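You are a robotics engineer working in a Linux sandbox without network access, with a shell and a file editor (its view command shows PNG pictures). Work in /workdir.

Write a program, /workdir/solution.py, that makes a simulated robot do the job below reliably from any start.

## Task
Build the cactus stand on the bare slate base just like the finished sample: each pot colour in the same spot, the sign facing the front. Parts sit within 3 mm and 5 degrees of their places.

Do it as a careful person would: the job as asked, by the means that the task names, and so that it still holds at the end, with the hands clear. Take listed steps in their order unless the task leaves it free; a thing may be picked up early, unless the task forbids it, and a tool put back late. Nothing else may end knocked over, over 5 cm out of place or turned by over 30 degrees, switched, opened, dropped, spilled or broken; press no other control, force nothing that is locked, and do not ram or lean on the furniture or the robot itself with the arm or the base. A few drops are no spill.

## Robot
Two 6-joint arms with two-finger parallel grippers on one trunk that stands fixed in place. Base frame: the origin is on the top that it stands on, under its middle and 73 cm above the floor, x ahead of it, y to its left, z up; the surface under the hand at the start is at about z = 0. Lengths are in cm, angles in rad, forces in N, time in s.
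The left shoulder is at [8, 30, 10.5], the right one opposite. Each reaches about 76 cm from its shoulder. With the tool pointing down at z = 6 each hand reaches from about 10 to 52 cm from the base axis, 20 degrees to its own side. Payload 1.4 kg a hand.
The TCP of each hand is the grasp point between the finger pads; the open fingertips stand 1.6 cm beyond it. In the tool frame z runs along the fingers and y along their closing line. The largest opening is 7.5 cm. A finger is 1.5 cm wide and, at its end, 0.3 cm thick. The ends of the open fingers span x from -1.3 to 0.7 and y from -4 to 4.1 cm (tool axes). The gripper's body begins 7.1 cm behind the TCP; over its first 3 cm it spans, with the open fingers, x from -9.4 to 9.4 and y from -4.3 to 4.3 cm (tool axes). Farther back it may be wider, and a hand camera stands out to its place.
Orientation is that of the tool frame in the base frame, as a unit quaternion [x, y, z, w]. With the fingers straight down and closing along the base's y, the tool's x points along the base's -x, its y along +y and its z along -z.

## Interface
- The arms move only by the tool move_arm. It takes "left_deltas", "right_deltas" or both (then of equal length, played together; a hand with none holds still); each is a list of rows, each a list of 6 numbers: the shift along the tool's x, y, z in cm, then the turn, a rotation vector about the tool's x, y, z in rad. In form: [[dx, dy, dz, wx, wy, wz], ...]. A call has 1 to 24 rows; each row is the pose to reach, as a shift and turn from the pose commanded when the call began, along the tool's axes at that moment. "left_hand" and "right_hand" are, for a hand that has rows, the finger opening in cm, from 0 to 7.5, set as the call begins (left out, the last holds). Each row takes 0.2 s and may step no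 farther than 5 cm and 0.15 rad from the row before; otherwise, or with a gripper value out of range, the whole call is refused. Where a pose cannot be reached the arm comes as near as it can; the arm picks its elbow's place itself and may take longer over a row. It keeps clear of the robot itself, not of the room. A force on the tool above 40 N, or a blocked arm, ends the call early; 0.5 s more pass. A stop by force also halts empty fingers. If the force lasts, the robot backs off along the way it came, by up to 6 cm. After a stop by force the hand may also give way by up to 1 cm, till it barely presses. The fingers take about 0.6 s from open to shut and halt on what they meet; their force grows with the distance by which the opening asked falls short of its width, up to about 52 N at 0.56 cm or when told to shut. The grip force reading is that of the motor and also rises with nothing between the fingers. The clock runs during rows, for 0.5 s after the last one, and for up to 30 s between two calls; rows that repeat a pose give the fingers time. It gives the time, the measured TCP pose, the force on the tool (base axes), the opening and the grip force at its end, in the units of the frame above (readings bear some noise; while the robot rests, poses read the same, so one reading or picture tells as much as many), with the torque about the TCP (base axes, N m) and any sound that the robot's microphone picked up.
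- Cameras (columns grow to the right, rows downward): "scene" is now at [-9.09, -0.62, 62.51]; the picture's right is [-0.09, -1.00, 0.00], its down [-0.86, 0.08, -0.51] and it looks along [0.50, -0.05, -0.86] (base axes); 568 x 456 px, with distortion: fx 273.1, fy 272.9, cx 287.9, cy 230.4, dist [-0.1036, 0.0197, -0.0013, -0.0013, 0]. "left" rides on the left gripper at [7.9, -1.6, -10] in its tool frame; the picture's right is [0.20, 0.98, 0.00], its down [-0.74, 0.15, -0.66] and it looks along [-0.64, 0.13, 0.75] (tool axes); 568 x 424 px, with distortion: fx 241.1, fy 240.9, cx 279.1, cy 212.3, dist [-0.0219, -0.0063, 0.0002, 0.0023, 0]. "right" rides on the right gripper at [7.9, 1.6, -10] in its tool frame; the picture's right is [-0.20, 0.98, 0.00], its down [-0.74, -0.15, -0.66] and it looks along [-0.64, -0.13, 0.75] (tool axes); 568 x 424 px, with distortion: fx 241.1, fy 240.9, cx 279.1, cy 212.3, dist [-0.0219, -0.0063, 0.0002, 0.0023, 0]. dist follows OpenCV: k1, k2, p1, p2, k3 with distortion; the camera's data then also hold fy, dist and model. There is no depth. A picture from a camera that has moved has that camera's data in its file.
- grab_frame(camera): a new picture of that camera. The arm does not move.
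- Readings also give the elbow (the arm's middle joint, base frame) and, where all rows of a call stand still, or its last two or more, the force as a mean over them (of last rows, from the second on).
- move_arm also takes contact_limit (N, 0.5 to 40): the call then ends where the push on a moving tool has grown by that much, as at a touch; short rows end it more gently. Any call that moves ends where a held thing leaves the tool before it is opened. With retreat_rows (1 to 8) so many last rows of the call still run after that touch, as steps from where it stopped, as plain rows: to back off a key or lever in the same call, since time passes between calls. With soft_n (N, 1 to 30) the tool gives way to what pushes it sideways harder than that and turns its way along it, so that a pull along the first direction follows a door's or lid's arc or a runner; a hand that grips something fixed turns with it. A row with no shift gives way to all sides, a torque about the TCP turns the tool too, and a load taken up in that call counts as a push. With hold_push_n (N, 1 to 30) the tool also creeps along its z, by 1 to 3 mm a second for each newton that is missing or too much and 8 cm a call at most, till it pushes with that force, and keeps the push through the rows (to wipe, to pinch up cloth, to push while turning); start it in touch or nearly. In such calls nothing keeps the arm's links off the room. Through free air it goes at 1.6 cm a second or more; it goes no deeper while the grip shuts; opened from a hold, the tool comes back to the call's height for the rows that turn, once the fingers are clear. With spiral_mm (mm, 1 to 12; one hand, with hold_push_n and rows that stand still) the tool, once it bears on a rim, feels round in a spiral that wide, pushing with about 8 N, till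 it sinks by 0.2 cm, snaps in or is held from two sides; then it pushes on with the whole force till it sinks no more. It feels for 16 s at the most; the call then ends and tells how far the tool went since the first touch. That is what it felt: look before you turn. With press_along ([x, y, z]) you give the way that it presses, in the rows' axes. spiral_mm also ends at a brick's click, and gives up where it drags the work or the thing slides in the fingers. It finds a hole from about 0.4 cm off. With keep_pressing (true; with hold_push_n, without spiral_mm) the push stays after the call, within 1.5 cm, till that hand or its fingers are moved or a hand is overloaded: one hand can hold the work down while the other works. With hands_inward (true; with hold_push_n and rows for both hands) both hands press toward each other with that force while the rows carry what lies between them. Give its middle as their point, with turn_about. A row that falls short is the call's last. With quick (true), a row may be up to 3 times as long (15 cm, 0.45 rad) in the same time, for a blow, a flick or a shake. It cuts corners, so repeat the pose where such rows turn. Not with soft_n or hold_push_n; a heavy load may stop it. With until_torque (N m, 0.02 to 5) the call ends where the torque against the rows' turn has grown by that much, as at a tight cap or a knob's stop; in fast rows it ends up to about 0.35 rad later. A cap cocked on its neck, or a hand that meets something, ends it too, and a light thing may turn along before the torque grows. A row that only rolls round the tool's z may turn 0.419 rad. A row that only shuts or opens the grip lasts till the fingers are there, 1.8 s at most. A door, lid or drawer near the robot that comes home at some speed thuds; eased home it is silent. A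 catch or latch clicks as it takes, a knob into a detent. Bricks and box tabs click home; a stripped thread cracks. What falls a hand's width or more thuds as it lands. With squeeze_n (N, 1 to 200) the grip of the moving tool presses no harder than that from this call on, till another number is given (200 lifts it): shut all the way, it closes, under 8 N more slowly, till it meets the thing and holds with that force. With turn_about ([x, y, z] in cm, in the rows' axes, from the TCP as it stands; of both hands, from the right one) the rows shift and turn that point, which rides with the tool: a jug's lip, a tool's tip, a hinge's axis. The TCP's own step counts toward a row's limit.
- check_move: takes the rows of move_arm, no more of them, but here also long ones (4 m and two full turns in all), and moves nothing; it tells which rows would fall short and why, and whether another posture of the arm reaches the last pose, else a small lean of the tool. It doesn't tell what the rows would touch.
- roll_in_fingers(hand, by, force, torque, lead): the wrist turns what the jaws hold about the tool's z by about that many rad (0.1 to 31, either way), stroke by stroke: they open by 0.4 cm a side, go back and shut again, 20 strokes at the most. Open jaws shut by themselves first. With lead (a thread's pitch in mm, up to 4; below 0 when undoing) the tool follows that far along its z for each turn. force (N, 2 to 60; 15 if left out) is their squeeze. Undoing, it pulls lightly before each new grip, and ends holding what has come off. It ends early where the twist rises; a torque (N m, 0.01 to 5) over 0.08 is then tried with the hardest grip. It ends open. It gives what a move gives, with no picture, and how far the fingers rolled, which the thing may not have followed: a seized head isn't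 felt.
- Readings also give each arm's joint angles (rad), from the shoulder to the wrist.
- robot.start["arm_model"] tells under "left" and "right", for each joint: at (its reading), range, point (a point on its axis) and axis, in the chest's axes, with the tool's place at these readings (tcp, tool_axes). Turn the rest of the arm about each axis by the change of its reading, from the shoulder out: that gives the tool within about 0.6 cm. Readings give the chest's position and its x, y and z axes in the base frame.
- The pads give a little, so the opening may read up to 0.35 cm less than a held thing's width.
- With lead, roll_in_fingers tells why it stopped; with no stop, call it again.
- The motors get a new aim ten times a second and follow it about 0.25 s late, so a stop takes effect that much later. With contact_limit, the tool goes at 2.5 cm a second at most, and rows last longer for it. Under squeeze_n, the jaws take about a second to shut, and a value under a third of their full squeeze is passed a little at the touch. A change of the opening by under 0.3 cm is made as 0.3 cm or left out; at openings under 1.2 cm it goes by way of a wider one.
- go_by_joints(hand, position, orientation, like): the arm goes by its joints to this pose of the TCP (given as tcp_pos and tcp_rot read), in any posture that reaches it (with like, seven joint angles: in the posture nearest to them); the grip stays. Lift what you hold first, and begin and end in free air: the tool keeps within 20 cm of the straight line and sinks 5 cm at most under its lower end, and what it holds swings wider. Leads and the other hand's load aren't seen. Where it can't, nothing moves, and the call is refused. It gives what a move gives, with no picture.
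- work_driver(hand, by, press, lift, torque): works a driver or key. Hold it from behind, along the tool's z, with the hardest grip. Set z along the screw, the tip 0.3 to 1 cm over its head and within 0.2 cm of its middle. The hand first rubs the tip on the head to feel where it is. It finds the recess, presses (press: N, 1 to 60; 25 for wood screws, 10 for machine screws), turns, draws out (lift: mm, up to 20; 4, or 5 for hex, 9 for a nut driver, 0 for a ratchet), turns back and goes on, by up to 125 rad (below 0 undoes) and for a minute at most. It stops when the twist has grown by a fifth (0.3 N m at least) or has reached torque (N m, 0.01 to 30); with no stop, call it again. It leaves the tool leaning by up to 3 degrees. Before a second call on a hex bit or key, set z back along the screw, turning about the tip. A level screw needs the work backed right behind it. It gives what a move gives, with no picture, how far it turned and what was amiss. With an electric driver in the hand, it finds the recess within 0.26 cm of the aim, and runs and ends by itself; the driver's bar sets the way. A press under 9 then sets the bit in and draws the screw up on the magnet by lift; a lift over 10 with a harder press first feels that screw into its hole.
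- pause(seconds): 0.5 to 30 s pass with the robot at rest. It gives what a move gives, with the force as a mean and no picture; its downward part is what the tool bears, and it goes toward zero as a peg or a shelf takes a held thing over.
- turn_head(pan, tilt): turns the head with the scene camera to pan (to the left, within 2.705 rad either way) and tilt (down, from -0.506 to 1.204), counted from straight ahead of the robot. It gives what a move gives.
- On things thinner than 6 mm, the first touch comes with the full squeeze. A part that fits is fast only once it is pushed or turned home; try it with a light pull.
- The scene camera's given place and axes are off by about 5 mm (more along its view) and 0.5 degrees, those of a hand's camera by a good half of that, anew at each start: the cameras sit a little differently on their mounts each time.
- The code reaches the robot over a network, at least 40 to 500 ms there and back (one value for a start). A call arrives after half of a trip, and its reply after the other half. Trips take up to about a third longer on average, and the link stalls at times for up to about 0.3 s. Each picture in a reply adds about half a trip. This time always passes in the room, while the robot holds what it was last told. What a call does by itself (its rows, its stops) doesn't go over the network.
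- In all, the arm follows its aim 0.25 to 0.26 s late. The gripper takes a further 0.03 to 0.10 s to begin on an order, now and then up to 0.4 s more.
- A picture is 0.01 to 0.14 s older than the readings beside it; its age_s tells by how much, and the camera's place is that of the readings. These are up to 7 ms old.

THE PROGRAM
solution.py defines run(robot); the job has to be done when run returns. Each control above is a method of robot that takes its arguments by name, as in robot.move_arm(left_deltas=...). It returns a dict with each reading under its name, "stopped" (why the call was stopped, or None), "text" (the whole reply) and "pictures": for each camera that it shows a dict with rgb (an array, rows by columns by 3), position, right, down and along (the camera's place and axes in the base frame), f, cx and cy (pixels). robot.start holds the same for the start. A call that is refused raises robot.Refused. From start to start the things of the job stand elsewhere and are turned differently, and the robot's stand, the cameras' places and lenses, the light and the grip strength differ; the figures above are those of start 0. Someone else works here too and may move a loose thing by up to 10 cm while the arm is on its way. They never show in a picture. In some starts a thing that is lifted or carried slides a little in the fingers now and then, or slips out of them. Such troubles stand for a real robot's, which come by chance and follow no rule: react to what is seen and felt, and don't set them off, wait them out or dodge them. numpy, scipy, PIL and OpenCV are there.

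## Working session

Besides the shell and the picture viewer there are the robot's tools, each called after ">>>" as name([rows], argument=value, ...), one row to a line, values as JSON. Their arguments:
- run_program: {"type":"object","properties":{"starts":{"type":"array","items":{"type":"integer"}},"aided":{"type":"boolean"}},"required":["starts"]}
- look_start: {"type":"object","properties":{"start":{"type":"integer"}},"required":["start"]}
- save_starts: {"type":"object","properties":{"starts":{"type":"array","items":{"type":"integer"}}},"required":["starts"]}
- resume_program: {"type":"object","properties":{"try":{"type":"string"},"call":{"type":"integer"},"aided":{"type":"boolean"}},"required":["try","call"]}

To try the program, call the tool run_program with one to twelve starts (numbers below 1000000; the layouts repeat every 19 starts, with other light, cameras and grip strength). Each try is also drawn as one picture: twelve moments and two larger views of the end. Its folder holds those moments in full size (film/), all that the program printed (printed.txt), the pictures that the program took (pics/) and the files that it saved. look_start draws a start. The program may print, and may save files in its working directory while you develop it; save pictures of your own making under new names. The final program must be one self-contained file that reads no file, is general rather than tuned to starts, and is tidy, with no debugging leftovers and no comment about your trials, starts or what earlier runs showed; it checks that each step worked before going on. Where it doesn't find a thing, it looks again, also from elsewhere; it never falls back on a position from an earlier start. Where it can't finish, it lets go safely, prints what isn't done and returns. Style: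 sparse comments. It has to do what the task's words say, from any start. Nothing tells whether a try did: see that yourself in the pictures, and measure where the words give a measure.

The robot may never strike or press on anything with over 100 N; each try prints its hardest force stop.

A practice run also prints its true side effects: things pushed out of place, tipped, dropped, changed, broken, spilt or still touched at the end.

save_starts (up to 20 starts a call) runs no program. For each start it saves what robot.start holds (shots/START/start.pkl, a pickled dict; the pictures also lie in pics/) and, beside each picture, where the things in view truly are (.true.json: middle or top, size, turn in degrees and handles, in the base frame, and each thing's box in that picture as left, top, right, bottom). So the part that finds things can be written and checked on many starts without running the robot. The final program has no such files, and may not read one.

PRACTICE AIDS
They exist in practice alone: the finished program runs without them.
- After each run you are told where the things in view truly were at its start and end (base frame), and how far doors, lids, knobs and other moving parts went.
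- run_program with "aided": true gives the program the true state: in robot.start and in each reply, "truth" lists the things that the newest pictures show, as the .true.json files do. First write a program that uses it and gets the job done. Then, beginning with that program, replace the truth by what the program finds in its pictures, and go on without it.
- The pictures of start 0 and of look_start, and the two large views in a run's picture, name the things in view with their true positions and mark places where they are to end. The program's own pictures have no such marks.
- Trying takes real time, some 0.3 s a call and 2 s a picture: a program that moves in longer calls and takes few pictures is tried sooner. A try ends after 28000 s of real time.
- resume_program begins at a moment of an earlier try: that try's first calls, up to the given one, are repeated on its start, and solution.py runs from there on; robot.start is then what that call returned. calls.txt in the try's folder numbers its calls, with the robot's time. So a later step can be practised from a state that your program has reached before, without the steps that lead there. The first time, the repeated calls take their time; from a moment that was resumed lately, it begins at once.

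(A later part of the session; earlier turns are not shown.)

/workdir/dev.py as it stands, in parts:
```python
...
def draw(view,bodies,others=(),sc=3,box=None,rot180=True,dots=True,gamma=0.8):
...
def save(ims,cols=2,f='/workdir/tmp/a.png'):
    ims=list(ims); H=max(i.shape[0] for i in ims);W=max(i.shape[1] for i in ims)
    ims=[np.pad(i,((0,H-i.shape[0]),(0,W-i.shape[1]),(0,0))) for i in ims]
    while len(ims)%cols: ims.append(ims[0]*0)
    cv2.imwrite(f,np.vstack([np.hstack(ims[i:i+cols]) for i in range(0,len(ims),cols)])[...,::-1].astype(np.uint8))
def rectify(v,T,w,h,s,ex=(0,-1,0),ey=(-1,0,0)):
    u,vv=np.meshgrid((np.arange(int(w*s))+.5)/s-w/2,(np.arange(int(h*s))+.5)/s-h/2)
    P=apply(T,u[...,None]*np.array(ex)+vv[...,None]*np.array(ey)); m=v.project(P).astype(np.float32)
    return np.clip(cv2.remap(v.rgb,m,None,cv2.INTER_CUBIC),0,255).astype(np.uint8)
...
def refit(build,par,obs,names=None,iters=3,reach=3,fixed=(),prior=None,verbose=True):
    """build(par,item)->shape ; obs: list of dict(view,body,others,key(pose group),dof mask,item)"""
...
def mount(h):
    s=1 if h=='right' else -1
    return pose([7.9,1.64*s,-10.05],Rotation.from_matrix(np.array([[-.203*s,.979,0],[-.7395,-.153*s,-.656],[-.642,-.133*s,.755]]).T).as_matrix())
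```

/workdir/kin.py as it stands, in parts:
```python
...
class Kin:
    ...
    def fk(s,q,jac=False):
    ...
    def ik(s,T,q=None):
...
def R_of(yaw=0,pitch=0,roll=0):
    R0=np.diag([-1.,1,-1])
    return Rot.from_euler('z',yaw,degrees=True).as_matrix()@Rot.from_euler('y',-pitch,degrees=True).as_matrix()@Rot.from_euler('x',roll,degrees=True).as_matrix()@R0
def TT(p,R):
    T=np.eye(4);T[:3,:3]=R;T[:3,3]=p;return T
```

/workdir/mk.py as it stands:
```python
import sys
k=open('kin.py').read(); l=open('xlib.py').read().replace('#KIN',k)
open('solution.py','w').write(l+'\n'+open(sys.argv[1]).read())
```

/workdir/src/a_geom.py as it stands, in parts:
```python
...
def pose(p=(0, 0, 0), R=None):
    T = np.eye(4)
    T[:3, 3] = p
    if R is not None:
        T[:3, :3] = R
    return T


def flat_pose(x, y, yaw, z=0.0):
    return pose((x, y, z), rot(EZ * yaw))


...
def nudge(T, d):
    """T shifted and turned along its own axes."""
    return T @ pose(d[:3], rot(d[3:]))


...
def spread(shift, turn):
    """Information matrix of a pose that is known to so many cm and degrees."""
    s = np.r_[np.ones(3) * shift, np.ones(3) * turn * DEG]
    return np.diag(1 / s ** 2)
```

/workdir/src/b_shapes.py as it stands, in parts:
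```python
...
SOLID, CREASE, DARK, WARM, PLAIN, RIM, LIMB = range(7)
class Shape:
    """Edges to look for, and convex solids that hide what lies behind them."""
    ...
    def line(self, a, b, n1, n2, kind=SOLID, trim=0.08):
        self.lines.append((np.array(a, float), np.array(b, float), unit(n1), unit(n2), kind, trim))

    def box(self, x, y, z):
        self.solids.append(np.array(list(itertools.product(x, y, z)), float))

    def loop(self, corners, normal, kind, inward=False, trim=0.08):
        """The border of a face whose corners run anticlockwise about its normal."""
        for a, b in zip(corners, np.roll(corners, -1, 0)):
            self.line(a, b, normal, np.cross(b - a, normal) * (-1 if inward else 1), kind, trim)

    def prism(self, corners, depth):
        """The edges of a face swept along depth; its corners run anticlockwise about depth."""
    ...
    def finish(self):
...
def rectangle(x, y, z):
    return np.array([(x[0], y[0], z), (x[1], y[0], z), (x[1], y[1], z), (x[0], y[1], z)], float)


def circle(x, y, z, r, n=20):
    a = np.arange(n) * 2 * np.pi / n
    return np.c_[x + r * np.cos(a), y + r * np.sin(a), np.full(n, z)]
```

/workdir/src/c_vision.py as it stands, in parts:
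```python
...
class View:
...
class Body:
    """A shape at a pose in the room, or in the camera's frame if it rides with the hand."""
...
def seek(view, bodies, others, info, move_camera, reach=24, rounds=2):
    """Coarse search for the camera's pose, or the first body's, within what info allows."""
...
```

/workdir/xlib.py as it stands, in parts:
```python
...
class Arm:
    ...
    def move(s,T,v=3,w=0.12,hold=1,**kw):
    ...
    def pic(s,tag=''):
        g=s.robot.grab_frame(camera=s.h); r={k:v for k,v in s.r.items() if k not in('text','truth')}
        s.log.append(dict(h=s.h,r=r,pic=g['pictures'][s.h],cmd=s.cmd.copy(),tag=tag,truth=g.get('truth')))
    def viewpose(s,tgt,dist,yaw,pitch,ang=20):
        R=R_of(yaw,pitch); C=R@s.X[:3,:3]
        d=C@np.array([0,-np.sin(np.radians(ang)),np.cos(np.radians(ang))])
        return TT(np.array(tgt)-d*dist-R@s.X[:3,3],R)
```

View /workdir/tmp/a.png

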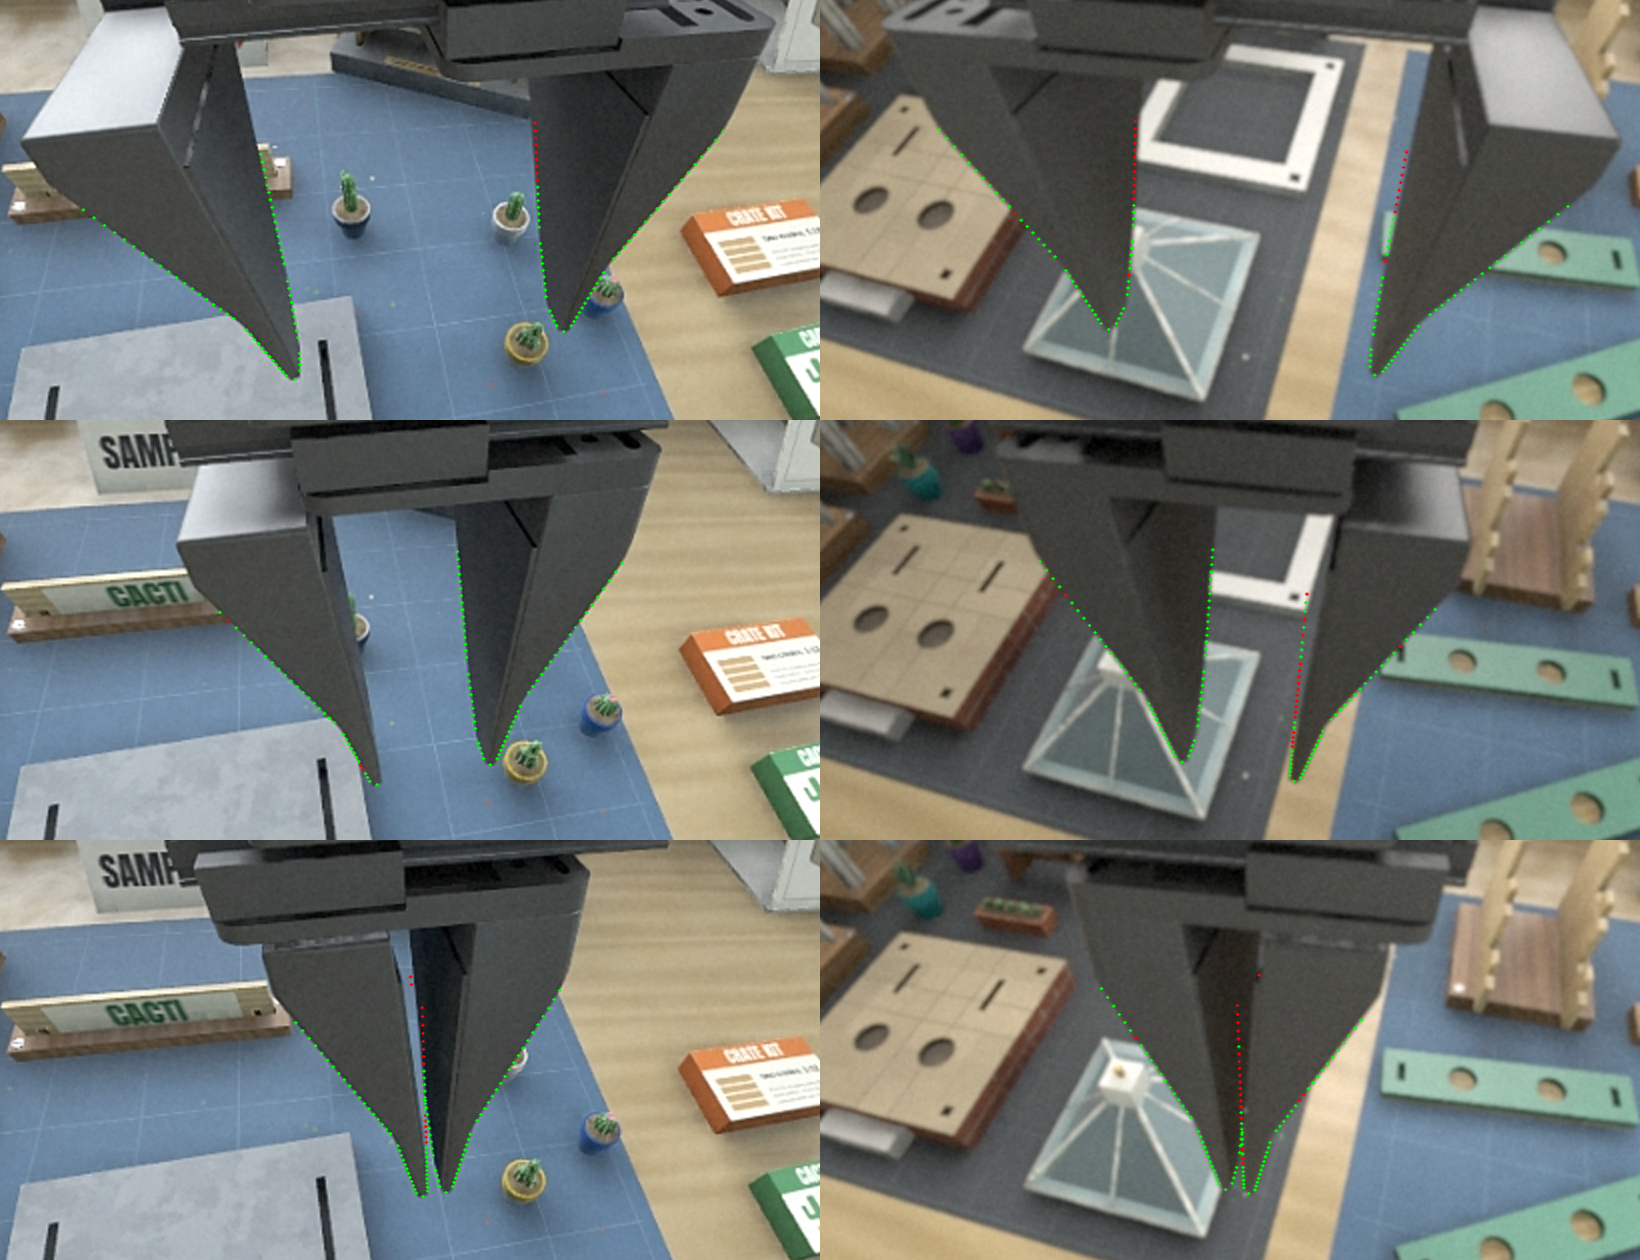

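```bash
cd /workdir; cat > g1.py <<'EOF'
from dev import *
def build(p,item,fin=True):
    w,h=item; S=Shape((1,1,1),0.2)
    for s in (1,-1):
        V=lambda x,y,z:np.array([x,s*(w/2+y),z])
        I=lambda x,z:V(x,p['y0']+p['tap']*(1.6-z)+p['tapx']*(x-.55),z)
        xn=p['xn']
        inner=[I(xn,p['zt']),I(p['xn2'],-5)]
        far=[I(p['xf0'],p['zt']),I(p['xf1'],0),I(p['xf2'],-3.)]
        outer=[V(xn,p['t0'],p['zt']),V(xn,p['t1'],p['z1']),V(p['xn2'],p['t2'],-5.0)]
        ni=np.array([0,-s,-p['tap']])
        S.line(*inner,ni,EX,LIMB,0.15)
        for a,b in zip(far,far[1:]): S.line(a,b,ni,np.cross(b-a,-EY)*np.sign(np.cross(b-a,-EY)[2]),LIMB,0.15)
        for a,b in zip(outer,outer[1:]): n=np.cross(b-a,EX); S.line(a,b,EX,n*np.sign(n[1]*s),LIMB,0.15)
        S.line(inner[0],far[0],ni,EZ,LIMB,0.15)
        S.line(inner[0],outer[0],EX,EZ,LIMB,0.05)
        if fin:
            S.solids.append(np.array([inner[0],far[0],far[1],far[2],inner[1],outer[0],outer[1],V(xn,0.7,-5)]))
    return S.finish() if fin else S
if __name__=='__main__':
    log,rec=pickle.load(open('runs/007_start0/log.pkl','rb'))
    par=dict(xn=.55,xn2=.55,zt=1.6,xf0=-.75,xf1=-1.8,xf2=-4,t0=.27,t1=.75,z1=-1.1,t2=2.38,y0=0,tap=0.04,tapx=0)
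    obs=[]
    M={h:inv(mount(h)) for h in ('left','right')}
    M['right']=nudge(M['right'],[.05,.25,0,0,0,0]); M['left']=nudge(M['left'],[0.1,0.4,0,0,0,0])
    for e in log[:14]:
        h=e['h']; w=e['r'][h+'_gripper_width']
        obs.append(dict(view=View(e['pic']),body=Body(build(par,(w,h)),M[h].copy(),rides=True),key=h,item=(w,h),dof=[1,1,1,1,1,1]))
    refit(build,par,obs,reach=6,fixed=('xn','zt','tapx')); refit(build,par,obs,reach=3,fixed=('xn','zt','tapx'))
    for o in obs[:2]: print(o['key'],gap(inv(mount(o['key'])),o['body'].T))
    for h in M:
      X=[]
      for s in range(19):
        st=pickle.load(open(f'shots/{s}/start.pkl','rb')); v=View(st['pictures'][h])
        b=Body(build(par,(7.5,h)),inv(mount(h)),spread(.3,.3),rides=True); seek(v,[b],[],b.info,False,reach=14); fit(v,[b])
        X.append(np.r_[gap(inv(mount(h)),b.T)*[1,1,1,57,57,57],b.seen/b.shown,np.sqrt(np.diag(b.cov))[:3]]); 
      X=np.array(X); print(h,X.mean(0),'\n',X.std(0),X.min(0)[6])
EOF
python3 g1.py
```

```text
n 1670 mad 0.142 xn2=0.638(0.038) xf0=-0.505(0.041) xf1=-2.206(0.027) xf2=-4.648(0.039) t0=0.263(0.008) t1=0.754(0.009) z1=-1.006(0.033) t2=2.415(0.015) y0=-0.032(0.005) tap=0.050(0.001)
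n 1672 mad 0.135 xn2=0.619(0.037) xf0=-0.489(0.042) xf1=-2.211(0.027) xf2=-4.678(0.038) t0=0.265(0.007) t1=0.754(0.009) z1=-1.013(0.033) t2=2.415(0.015) y0=-0.034(0.005) tap=0.051(0.001)
right [ 0.094  0.191 -0.061  0.001  0.024  0.002]
left [ 0.127  0.438 -0.082 -0.001  0.019 -0.005]
left [ 0.011  0.092 -0.082  0.166  0.556 -0.019  0.906  0.014  0.013  0.022] 
 [0.248 0.17  0.326 0.186 0.168 0.114 0.04  0.001 0.001 0.002] 0.8384615384615385
right [ 0.192 -0.031 -0.348  0.097  0.69   0.094  0.968  0.01   0.011  0.02 ] 
 [0.256 0.189 0.348 0.137 0.154 0.111 0.019 0.001 0.001 0.002] 0.9307692307692308
```

```bash
cd /workdir; cat >> g1.py <<'EOF'
    for h in M:
      for s in range(19):
        st=pickle.load(open(f'shots/{s}/start.pkl','rb')); v=View(st['pictures'][h])
        b=Body(build(par,(7.5,h)),inv(mount(h)),spread(.3,.3),rides=True); seek(v,[b],[],b.info,False,reach=14); fit(v,[b])
        if s: obs.append(dict(view=v,body=b,key=(h,s),item=(7.5,h)))
    for o in obs:
        h=o['item'][1]; o['dof']=[1,1,1,0,0,0]; o['body'].T[:3,:3]=inv(mount(h))[:3,:3]
    refit(build,par,obs,reach=4,fixed=('xn','zt','tapx'),iters=4)
    print(np.mean([gap(inv(mount(o['item'][1])),o['body'].T) for o in obs[14:]],0))
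EOF
python3 g1.py | tail -2
python3 -c "
from dev import *
log=pickle.load(open('runs/004_start0/log.pkl','rb'))
print([(i,e['tag']) for i,e in enumerate(log)])
ims=[]
for i in (11,13):
    v=View(log[i]['pic']); im=rectify(v,pose([44.8,4.3,7.5]),18,18,42,(1,0,0),(0,0,-1)); ims.append(im)
save(ims)
"
```

```text
n 6532 mad 0.167 xn2=0.520(0.008) xf0=-0.537(0.017) xf1=-2.203(0.011) xf2=-4.739(0.017) t0=0.272(0.004) t1=0.752(0.006) z1=-1.084(0.015) t2=2.406(0.007) y0=-0.020(0.003) tap=0.047(0.001)
[ 0.114  0.017 -0.169  0.     0.     0.   ]
[(0, 'sample'), (1, 'sample'), (2, 'sample'), (3, 'base'), (4, 'base'), (5, 'base'), (6, 'base'), (7, 'board'), (8, 'board'), (9, 'board'), (10, 'panel'), (11, 'panel'), (12, 'panel'), (13, 'panel'), (14, 'panel'), (15, 'sign'), (16, 'sign'), (17, 'sign'), (18, 'pot'), (19, 'pot'), (20, 'pot')]
```

View /workdir/tmp/a.png

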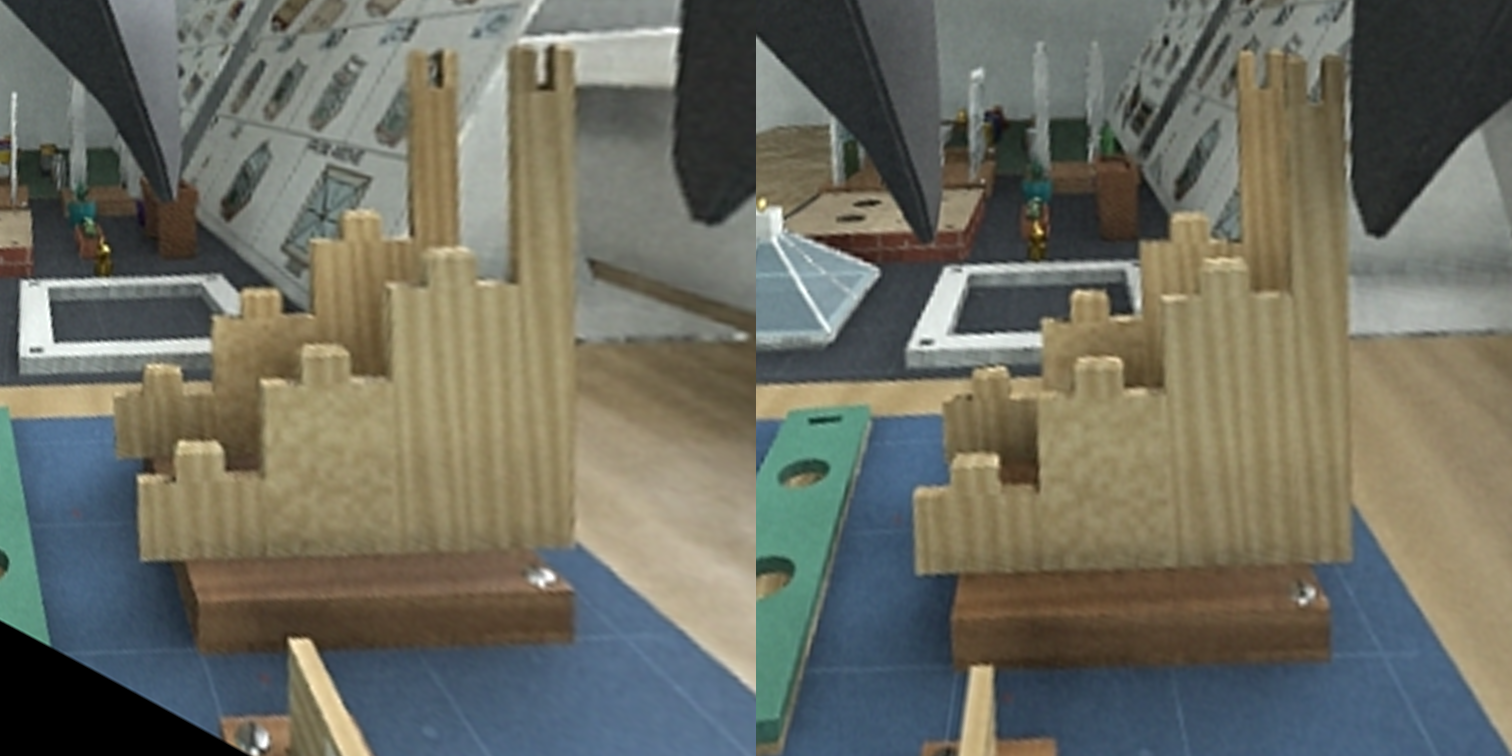

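```bash
cd /workdir; cat >> src/b_shapes.py <<'EOF'


def gripper_shape(side, opening):
    """The fingers at this opening and the body behind them, in the tool's frame."""
    S = Shape((1, 1, 1), halo=0.06)
    for s in (1, -1):
        def at(x, y, z):
            return np.array([x, s * (opening / 2 + y), z])

        def pad(x, z):
            return at(x, 0.047 * (1.6 - z) - 0.02, z)

        near = [pad(0.55, 1.6), pad(0.52, -5)]
        far = [pad(-0.54, 1.6), pad(-2.2, 0), pad(-4.74, -3)]
        back = [at(0.55, 0.27, 1.6), at(0.55, 0.75, -1.08), at(0.52, 2.41, -5)]
        face = (0, -s, -0.047)
        S.line(*near, face, EX, LIMB, 0.15)
        S.line(near[0], far[0], face, EZ, LIMB, 0.15)
        S.line(near[0], back[0], EX, EZ, LIMB, 0.05)
        for a, b in zip(far, far[1:]):
            S.line(a, b, face, np.cross(b - a, EY) * np.sign(np.cross(b - a, EY)[2]), LIMB, 0.15)
        for a, b in zip(back, back[1:]):
            S.line(a, b, EX, np.cross(b - a, EX) * np.sign(s * np.cross(b - a, EX)[1]), LIMB, 0.15)
        waist = [pad(0.55, -1.08), pad(-3.15, -1.08), back[1], at(-3.15, 0.75, -1.08)]
        S.solids.append(np.array([near[0], far[0], far[1], back[0], at(-0.54, 0.27, 1.6)] + waist))
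        S.solids.append(np.array(waist + [far[2], back[2], at(-6.5, 2.41, -5), pad(-6.5, -5), pad(0.55, -6.3),
                                          at(0.55, 2.5, -6.3), pad(-8, -6.8), at(-8, 2.5, -6.8)]))
    S.box((-9, 1.2), (-4.6, 4.6), (-12, -7.25))
    S.box((-9, 1.1), sorted(side * (np.array([3.6, -2.5]) - opening / 2)), (-7.6, -6.45))
    S.box((-9, -0.8), sorted(side * (np.array([0.0, 2.6]) + opening / 2)), (-7.8, -6.0))
    return S.finish()
EOF
cat > g2.py <<'EOF'
from dev import *
WOOD=(178,152,104)
def base(p,item=None,fin=True):
    S=Shape((135,142,152),0.25); S.prism(rectangle((-6.3,6.3),(-7.5,7.5),0),1.6*EZ); S.box((-6.3,6.3),(-7.5,7.5),(0,1.6))
    S.lines=[l for l in S.lines if max(l[0][2],l[1][2])>1]
    for s in (1,-1): S.loop(rectangle((p['sx0'],p['sx1']),(s*p['sy']-p['sw'],s*p['sy']+p['sw']),1.6),EZ,DARK,True)
    S.loop(rectangle((p['lx0'],p['lx1']),(-p['lw'],p['lw']),1.6),EZ,WARM,True)
    return S.finish() if fin else S
def board(p,item=None,fin=True):
    S=Shape((92,150,122),0.2); S.prism(rectangle((-p['w'],p['w']),(-6.8,6.8),p['zg']),(0.8-p['zg'])*EZ); S.box((-1.5,1.5),(-6.8,6.8),(0,.8))
    for s in (1,-1):
        S.loop(rectangle((-p['sl'],p['sl']),(s*p['sy']-p['sw'],s*p['sy']+p['sw']),.8),EZ,DARK,True)
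        c=circle(0,s*p['hy'],.8,p['hr'],24)
        for a,b in zip(c,np.roll(c,-1,0)):
            S.line(a,b,EZ,-np.cross(b-a,EZ),SOLID,0)
    return S.finish() if fin else S
def panel(p,item=None,fin=True):
    S=Shape(WOOD,0.2); e=[-5.5,p['e1'],p['e2'],p['e3']]; o=[(-5.5,0)]
    for k in range(3):
        h=p['h%d'%k]; t=p['t%d'%k]; w=p['tw']; u=h+p['th']; c=p['c']
        o+=[(e[k],h),(t-w,h),(t-w,u-c),(t-w+c,u),(t+w-c,u),(t+w,u-c),(t+w,h),(e[k+1],h)]
        S.box((e[k],5.5),(-.2,.2),(0,h)); S.box((t-w,t+w),(-.2,.2),(h,u-c))
    H=p['H'];f=p['f'];w=p['fw'];d=H-p['fd']
    o+=[(e[3],H),(f-w,H),(f-w,d),(f+w,d),(f+w,H),(5.5,H),(5.5,0)]
    S.box((e[3],5.5),(-.2,.2),(0,d))
    S.prism([(x,-.2,z) for x,z in o],0.4*EY)
    return S.finish() if fin else S
if __name__=='__main__':
    log=pickle.load(open('runs/004_start0/log.pkl','rb')); log2,_=pickle.load(open('runs/007_start0/log.pkl','rb'))
    G=Body(gripper_shape(1,7.5),nudge(inv(mount('right')),[.09,.19,-.06,0,0,0]),spread(.3,.05),rides=True); fit(View(log2[0]['pic']),[G]); G.info=None
    def start(i,sh,T,log=log,oth=()):
        v=View(log[i]['pic']); b=Body(sh,T.copy())
        seek(v,[b],[G,*oth],spread(.7,3),True,reach=48,rounds=3); fit(v,[b],[G,*oth],spread(1,3)); print(i,b.seen,b.shown,gap(v.told,v.T)*[1,1,1,57,57,57])
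        return dict(view=v,body=b,others=[G,*oth],key=i)
    pb=dict(sx0=-3.1,sx1=4,sy=5.8,sw=.23,lx0=-6.1,lx1=-5.2,lw=3.45)
    ob=[start(i,base(pb),flat_pose(25.5,-10.6,2*DEG)) for i in (3,4,5,6)]+[start(0,base(pb),flat_pose(25.5,-10.6,2*DEG),log2)]
    refit(base,pb,ob)
    pd=dict(w=1.5,zg=.4,sl=.65,sy=5.8,sw=.25,hy=2.2,hr=.9)
    od=[start(i,board(pd),flat_pose(26.4,5.5,31*DEG)) for i in (7,8,9)]
    refit(board,pd,od,fixed=('w',))
    pp=dict(e1=-2.35,e2=.85,e3=4,h0=2.1,h1=4.5,h2=6.9,t0=-3.95,t1=-.75,t2=2.4,tw=.58,th=.8,c=.1,H=12.7,f=4.75,fw=.24,fd=1.)
    op=[start(i,panel(pp),flat_pose(44.8,4.5,0,1.4)) for i in (10,11,12,13)]
    refit(panel,pp,op)
    save([draw(o['view'],[o['body']],[G],box='auto',sc=s) for o,s in [(ob[0],2.5),(od[1],2.8),(op[1],3.5),(op[3],3.5)]])
EOF
python3 g2.py
```

```text
3 308 339 [-0.612  0.325  0.438  0.217 -1.952 -2.233]
4 291 307 [-0.991  0.673  0.307  1.632 -1.08  -1.598]
5 287 318 [-0.308  0.116  0.512 -0.9   -1.476 -2.352]
6 314 349 [-1.042  0.055 -0.284  2.575 -0.9   -0.77 ]
0 339 378 [-0.283  0.707  0.327  1.095 -1.153 -1.61 ]
n 1714 mad 0.067 sx0=-2.900(0.010) sx1=4.119(0.015) sy=5.795(0.002) sw=0.211(0.001) lx0=-6.073(0.004) lx1=-5.271(0.004) lw=3.500(0.006)
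7 273 311 [-1.113  0.322  0.375  1.319 -1.444 -2.564]
8 207 304 [-1.623  0.018  0.003  3.556 -0.201 -1.434]
9 170 311 [-1.713  0.09   0.651  2.987  0.247 -3.133]
n 888 mad 0.081 zg=0.320(0.004) sl=0.618(0.010) sy=5.802(0.005) sw=0.221(0.004) hy=2.399(0.007) hr=0.818(0.005)
10 284 382 [-0.741  0.008 -0.032  2.932 -1.386 -1.851]
11 285 381 [-0.273  0.111 -0.237  3.459 -1.151  0.064]
12 264 354 [-0.6    0.394 -0.458  3.494 -0.818 -0.28 ]
13 218 346 [ 0.014  0.186 -0.501  2.904 -1.122  1.095]
n 1391 mad 0.155 e1=-2.308(0.024) e2=0.900(0.027) e3=4.132(0.016) h0=1.982(0.027) h1=4.390(0.039) h2=6.783(0.042) t0=-3.944(0.022) t1=-0.737(0.031) t2=2.458(0.026) tw=0.604(0.009) th=0.862(0.015) c=0.117(0.024) H=12.678(0.048) f=4.807(0.022) fw=0.248(0.015) fd=1.153(0.062)
```

View /workdir/tmp/a.png

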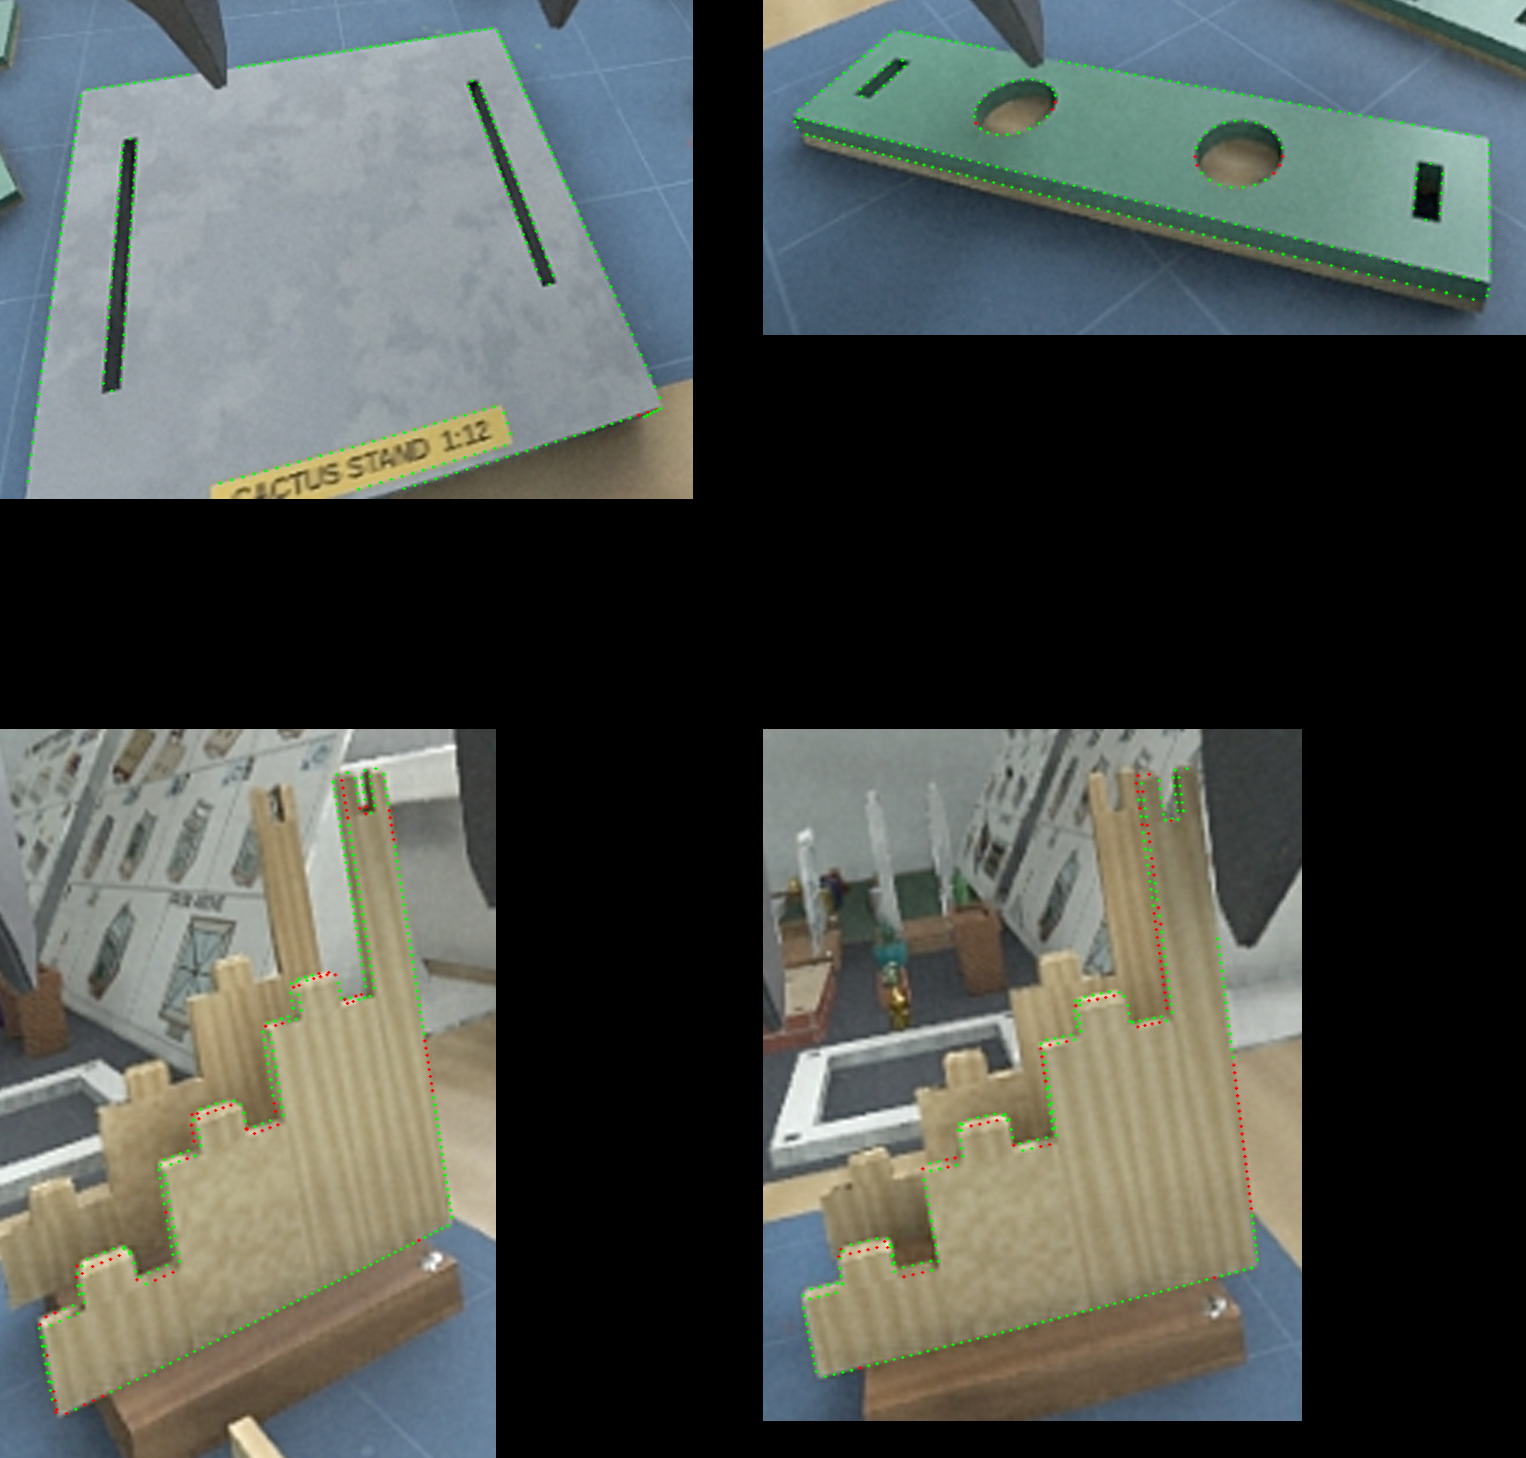

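```bash
cd /workdir
cat > e3.py <<'EOF'
def run(robot):
    log=[]; A=Arm(robot,'right',log); L=Arm(robot,'left',log)
    b=[t for t in robot.start['truth'] if 'slate' in t['name']][0]; B=np.array(b['centre'])+[0,0,.8]
    rng=np.random.default_rng(1)
    for arm,s in ((A,1),(L,-1)):
        arm.move(TT([28,-28*s,15],R_of(0,10))); n=0
        while n<22:
            T=arm.viewpose(B+np.r_[rng.normal(size=2)*2.5,0],rng.uniform(16,28),s*rng.uniform(-30,110),rng.uniform(-15,40),rng.uniform(15,28))
            T[:3,:3]=T[:3,:3]@Rot.from_rotvec([rng.normal()*.15,0,0]).as_matrix()
            q,m=arm.kin.ik(T,arm.q())
            if m<0.1 or T[2,3]<8 or T[0,3]>33 or (T@[7.9,0,-10,1])[2]<10 or (T@[7.9,0,-10,1])[0]<12: continue
            arm.move(T); arm.pic('far'); n+=1
            if n%4==0:
                for k in range(3):
                    arm.move(arm.kin.fk(q+rng.choice([-1,1],size=6)*0.025)); arm.pic('near')
        arm.move(TT([26,-22*s,17],R_of(0,15))); arm.move(TT([26,-33*s,15],R_of(0,10)))
    pickle.dump((log,{k:v for k,v in robot.start.items()}),open('log.pkl','wb'))
EOF
python3 mk.py e3.py
```

```text
(no output)
```

>>> run_program(starts=[0,5,8], aided=true)

```text
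start 0: the program ran to its end; ended at 160 s after 154 calls; force stops 0; side effects: none; picture: runs/008_start0/film.png
truly, at the start (base frame, cm): bare slate base middle [25.5, -10.6, 0.8], turned -88.0 degrees; stepped side panel middle [44.8, 9.5, 7.2], turned -90.0 degrees; stepped side panel middle [44.8, 4.5, 7.2], turned -90.0 degrees; plant shelf board middle [8.3, -7.2, 0.4], turned 98.0 degrees; plant shelf board middle [26.4, 5.5, 0.4], turned -59.0 degrees; plant shelf board middle [34.9, 7.5, 0.4], turned -84.0 degrees; red-potted cactus middle [19.4, -23.7, 1.5], turned -116.0 degrees; pink-potted cactus middle [15.0, -17.7, 2.3], turned -87.0 degrees; yellow-potted cactus middle [28.0, -26.0, 1.7], turned -133.0 degrees; blue-potted cactus middle [30.2, -30.9, 1.5], turned -61.0 degrees; black-potted cactus middle [37.3, -18.5, 2.3], turned -165.0 degrees; white-potted cactus middle [35.6, -27.3, 2.0], turned -75.0 degrees; little shop sign middle [41.5, -7.5, 1.7], turned -90.0 degrees; white eaves frame middle [42.3, 25.5, 0.4], turned -90.0 degrees; gold finial middle [41.6, 35.5, 1.3], turned 90.0 degrees; glazed roof middle [27.3, 26.0, 3.2], turned -90.0 degrees
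truly, at the end (base frame, cm): bare slate base middle [25.5, -10.6, 0.8], turned -88.0 degrees; stepped side panel middle [44.8, 9.5, 7.2], turned -90.0 degrees; stepped side panel middle [44.8, 4.5, 7.2], turned -90.0 degrees; plant shelf board middle [8.3, -7.2, 0.4], turned 98.0 degrees; plant shelf board middle [26.4, 5.5, 0.4], turned -59.0 degrees; plant shelf board middle [34.9, 7.5, 0.4], turned -84.0 degrees; red-potted cactus middle [19.4, -23.7, 1.5], turned -116.0 degrees; pink-potted cactus middle [15.0, -17.7, 2.3], turned -87.0 degrees; yellow-potted cactus middle [28.0, -26.0, 1.7], turned -133.0 degrees; blue-potted cactus middle [30.2, -30.9, 1.5], turned -61.0 degrees; black-potted cactus middle [37.3, -18.5, 2.3], turned -165.0 degrees; white-potted cactus middle [35.6, -27.3, 2.0], turned -75.0 degrees; little shop sign middle [41.5, -7.5, 1.7], turned -90.0 degrees; glazed roof middle [27.3, 26.0, 3.2], turned -90.0 degrees; green cactus kit middle [24.3, -43.0, 0.9], turned -88.0 degrees; brick plinth middle [29.5, 42.0, 1.0], turned -90.0 degrees
truly, parts that move: brown mailer left inner wall turns from 90 (shut) to 0 (open) degrees: 0 at the start, 0 to 0 on the way, 0 at the end; brown mailer left wall top turns from 90 (shut) to 0 (open) degrees: 0 at the start, 0 to 0 on the way, 0 at the end

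start 5: the program ran to its end; ended at 146 s after 154 calls; force stops 0; side effects: none; picture: runs/008_start5/film.png
truly, at the start (base frame, cm): bare slate base middle [29.6, -11.2, 0.8], turned -90.0 degrees; stepped side panel middle [44.8, 9.5, 7.2], turned -90.0 degrees; stepped side panel middle [44.8, 4.5, 7.2], turned -90.0 degrees; plant shelf board middle [9.1, -7.2, 0.4], turned -81.0 degrees; plant shelf board middle [24.2, 5.8, 0.4], turned -73.0 degrees; plant shelf board middle [33.9, 5.7, 0.4], turned -104.0 degrees; red-potted cactus middle [18.2, -17.7, 1.5], turned -25.0 degrees; pink-potted cactus middle [13.0, -20.6, 2.3], turned -91.0 degrees; yellow-potted cactus middle [30.5, -22.2, 1.7], turned -7.0 degrees; blue-potted cactus middle [22.7, -30.4, 1.5], turned -25.0 degrees; black-potted cactus middle [36.2, -22.0, 2.3], turned -61.0 degrees; white-potted cactus middle [35.3, -28.1, 2.0], turned -46.0 degrees; little shop sign middle [41.5, -7.5, 1.7], turned -90.0 degrees; white eaves frame middle [42.3, 25.5, 0.4], turned -90.0 degrees; gold finial middle [41.6, 35.5, 1.3], turned 90.0 degrees; finished sample stand middle [48.0, -27.3, 7.5], turned -106.0 degrees
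truly, at the end (base frame, cm): bare slate base middle [29.6, -11.2, 0.8], turned -90.0 degrees; stepped side panel middle [44.8, 9.5, 7.2], turned -90.0 degrees; stepped side panel middle [44.8, 4.5, 7.2], turned -90.0 degrees; plant shelf board middle [9.1, -7.2, 0.4], turned -81.0 degrees; plant shelf board middle [24.2, 5.8, 0.4], turned -73.0 degrees; plant shelf board middle [33.9, 5.7, 0.4], turned -104.0 degrees; red-potted cactus middle [18.2, -17.7, 1.5], turned -25.0 degrees; pink-potted cactus middle [13.0, -20.6, 2.3], turned -91.0 degrees; yellow-potted cactus middle [30.5, -22.2, 1.7], turned -7.0 degrees; blue-potted cactus middle [22.7, -30.4, 1.5], turned -25.0 degrees; black-potted cactus middle [36.2, -22.0, 2.3], turned -61.0 degrees; white-potted cactus middle [35.3, -28.1, 2.0], turned -46.0 degrees; little shop sign middle [41.5, -7.5, 1.7], turned -90.0 degrees; glazed roof middle [27.3, 26.0, 3.2], turned -90.0 degrees; green cactus kit middle [24.3, -43.0, 0.9], turned -88.0 degrees; brick plinth middle [29.5, 42.0, 1.0], turned -90.0 degrees
truly, parts that move: brown mailer left inner wall turns from 90 (shut) to 0 (open) degrees: 0 at the start, 0 to 0 on the way, 0 at the end

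start 8: the program ran to its end; ended at 181 s after 154 calls; force stops 0; side effects: none; picture: runs/008_start8/film.png
truly, at the start (base frame, cm): bare slate base middle [30.1, -5.9, 0.8], turned -93.0 degrees; stepped side panel middle [44.8, 14.5, 7.2], turned -90.0 degrees; stepped side panel middle [44.8, 9.5, 7.2], turned -90.0 degrees; plant shelf board middle [13.3, 14.0, 0.4], turned 178.0 degrees; plant shelf board middle [17.3, -5.7, 0.4], turned -101.0 degrees; plant shelf board middle [29.6, 10.9, 0.4], turned -146.0 degrees; red-potted cactus middle [23.0, -16.8, 1.5], turned -68.0 degrees; pink-potted cactus middle [11.8, -20.2, 2.3], turned -81.0 degrees; yellow-potted cactus middle [28.4, -17.6, 1.7], turned -58.0 degrees; blue-potted cactus middle [22.7, -21.3, 1.5], turned -73.0 degrees; black-potted cactus middle [37.1, -19.2, 2.3], turned -74.0 degrees; white-potted cactus middle [35.5, -25.6, 2.0], turned -55.0 degrees; little shop sign middle [41.5, -2.5, 1.7], turned -90.0 degrees; white eaves frame middle [42.3, 30.5, 0.4], turned -90.0 degrees; gold finial middle [41.6, 40.5, 1.3], turned 90.0 degrees; glazed roof middle [27.3, 31.0, 3.2], turned -90.0 degrees
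truly, at the end (base frame, cm): bare slate base middle [30.1, -5.9, 0.8], turned -93.0 degrees; stepped side panel middle [44.8, 14.5, 7.2], turned -90.0 degrees; stepped side panel middle [44.8, 9.5, 7.2], turned -90.0 degrees; plant shelf board middle [13.3, 14.0, 0.4], turned 178.0 degrees; plant shelf board middle [17.3, -5.7, 0.4], turned -101.0 degrees; plant shelf board middle [29.6, 10.9, 0.4], turned -146.0 degrees; red-potted cactus middle [23.0, -16.8, 1.5], turned -68.0 degrees; pink-potted cactus middle [11.8, -20.2, 2.3], turned -81.0 degrees; yellow-potted cactus middle [28.4, -17.6, 1.7], turned -58.0 degrees; blue-potted cactus middle [22.7, -21.3, 1.5], turned -73.0 degrees; black-potted cactus middle [37.1, -19.2, 2.3], turned -74.0 degrees; white-potted cactus middle [35.5, -25.6, 2.0], turned -55.0 degrees; little shop sign middle [41.5, -2.5, 1.7], turned -90.0 degrees; glazed roof middle [27.3, 31.0, 3.2], turned -90.0 degrees; green cactus kit middle [24.3, -38.0, 0.9], turned -88.0 degrees; orange crate kit middle [32.3, -38.0, 0.9], turned -88.0 degrees
truly, parts that move: brown mailer left inner wall turns from 90 (shut) to 0 (open) degrees: 0 at the start, 0 to 0 on the way, 0 at the end
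```

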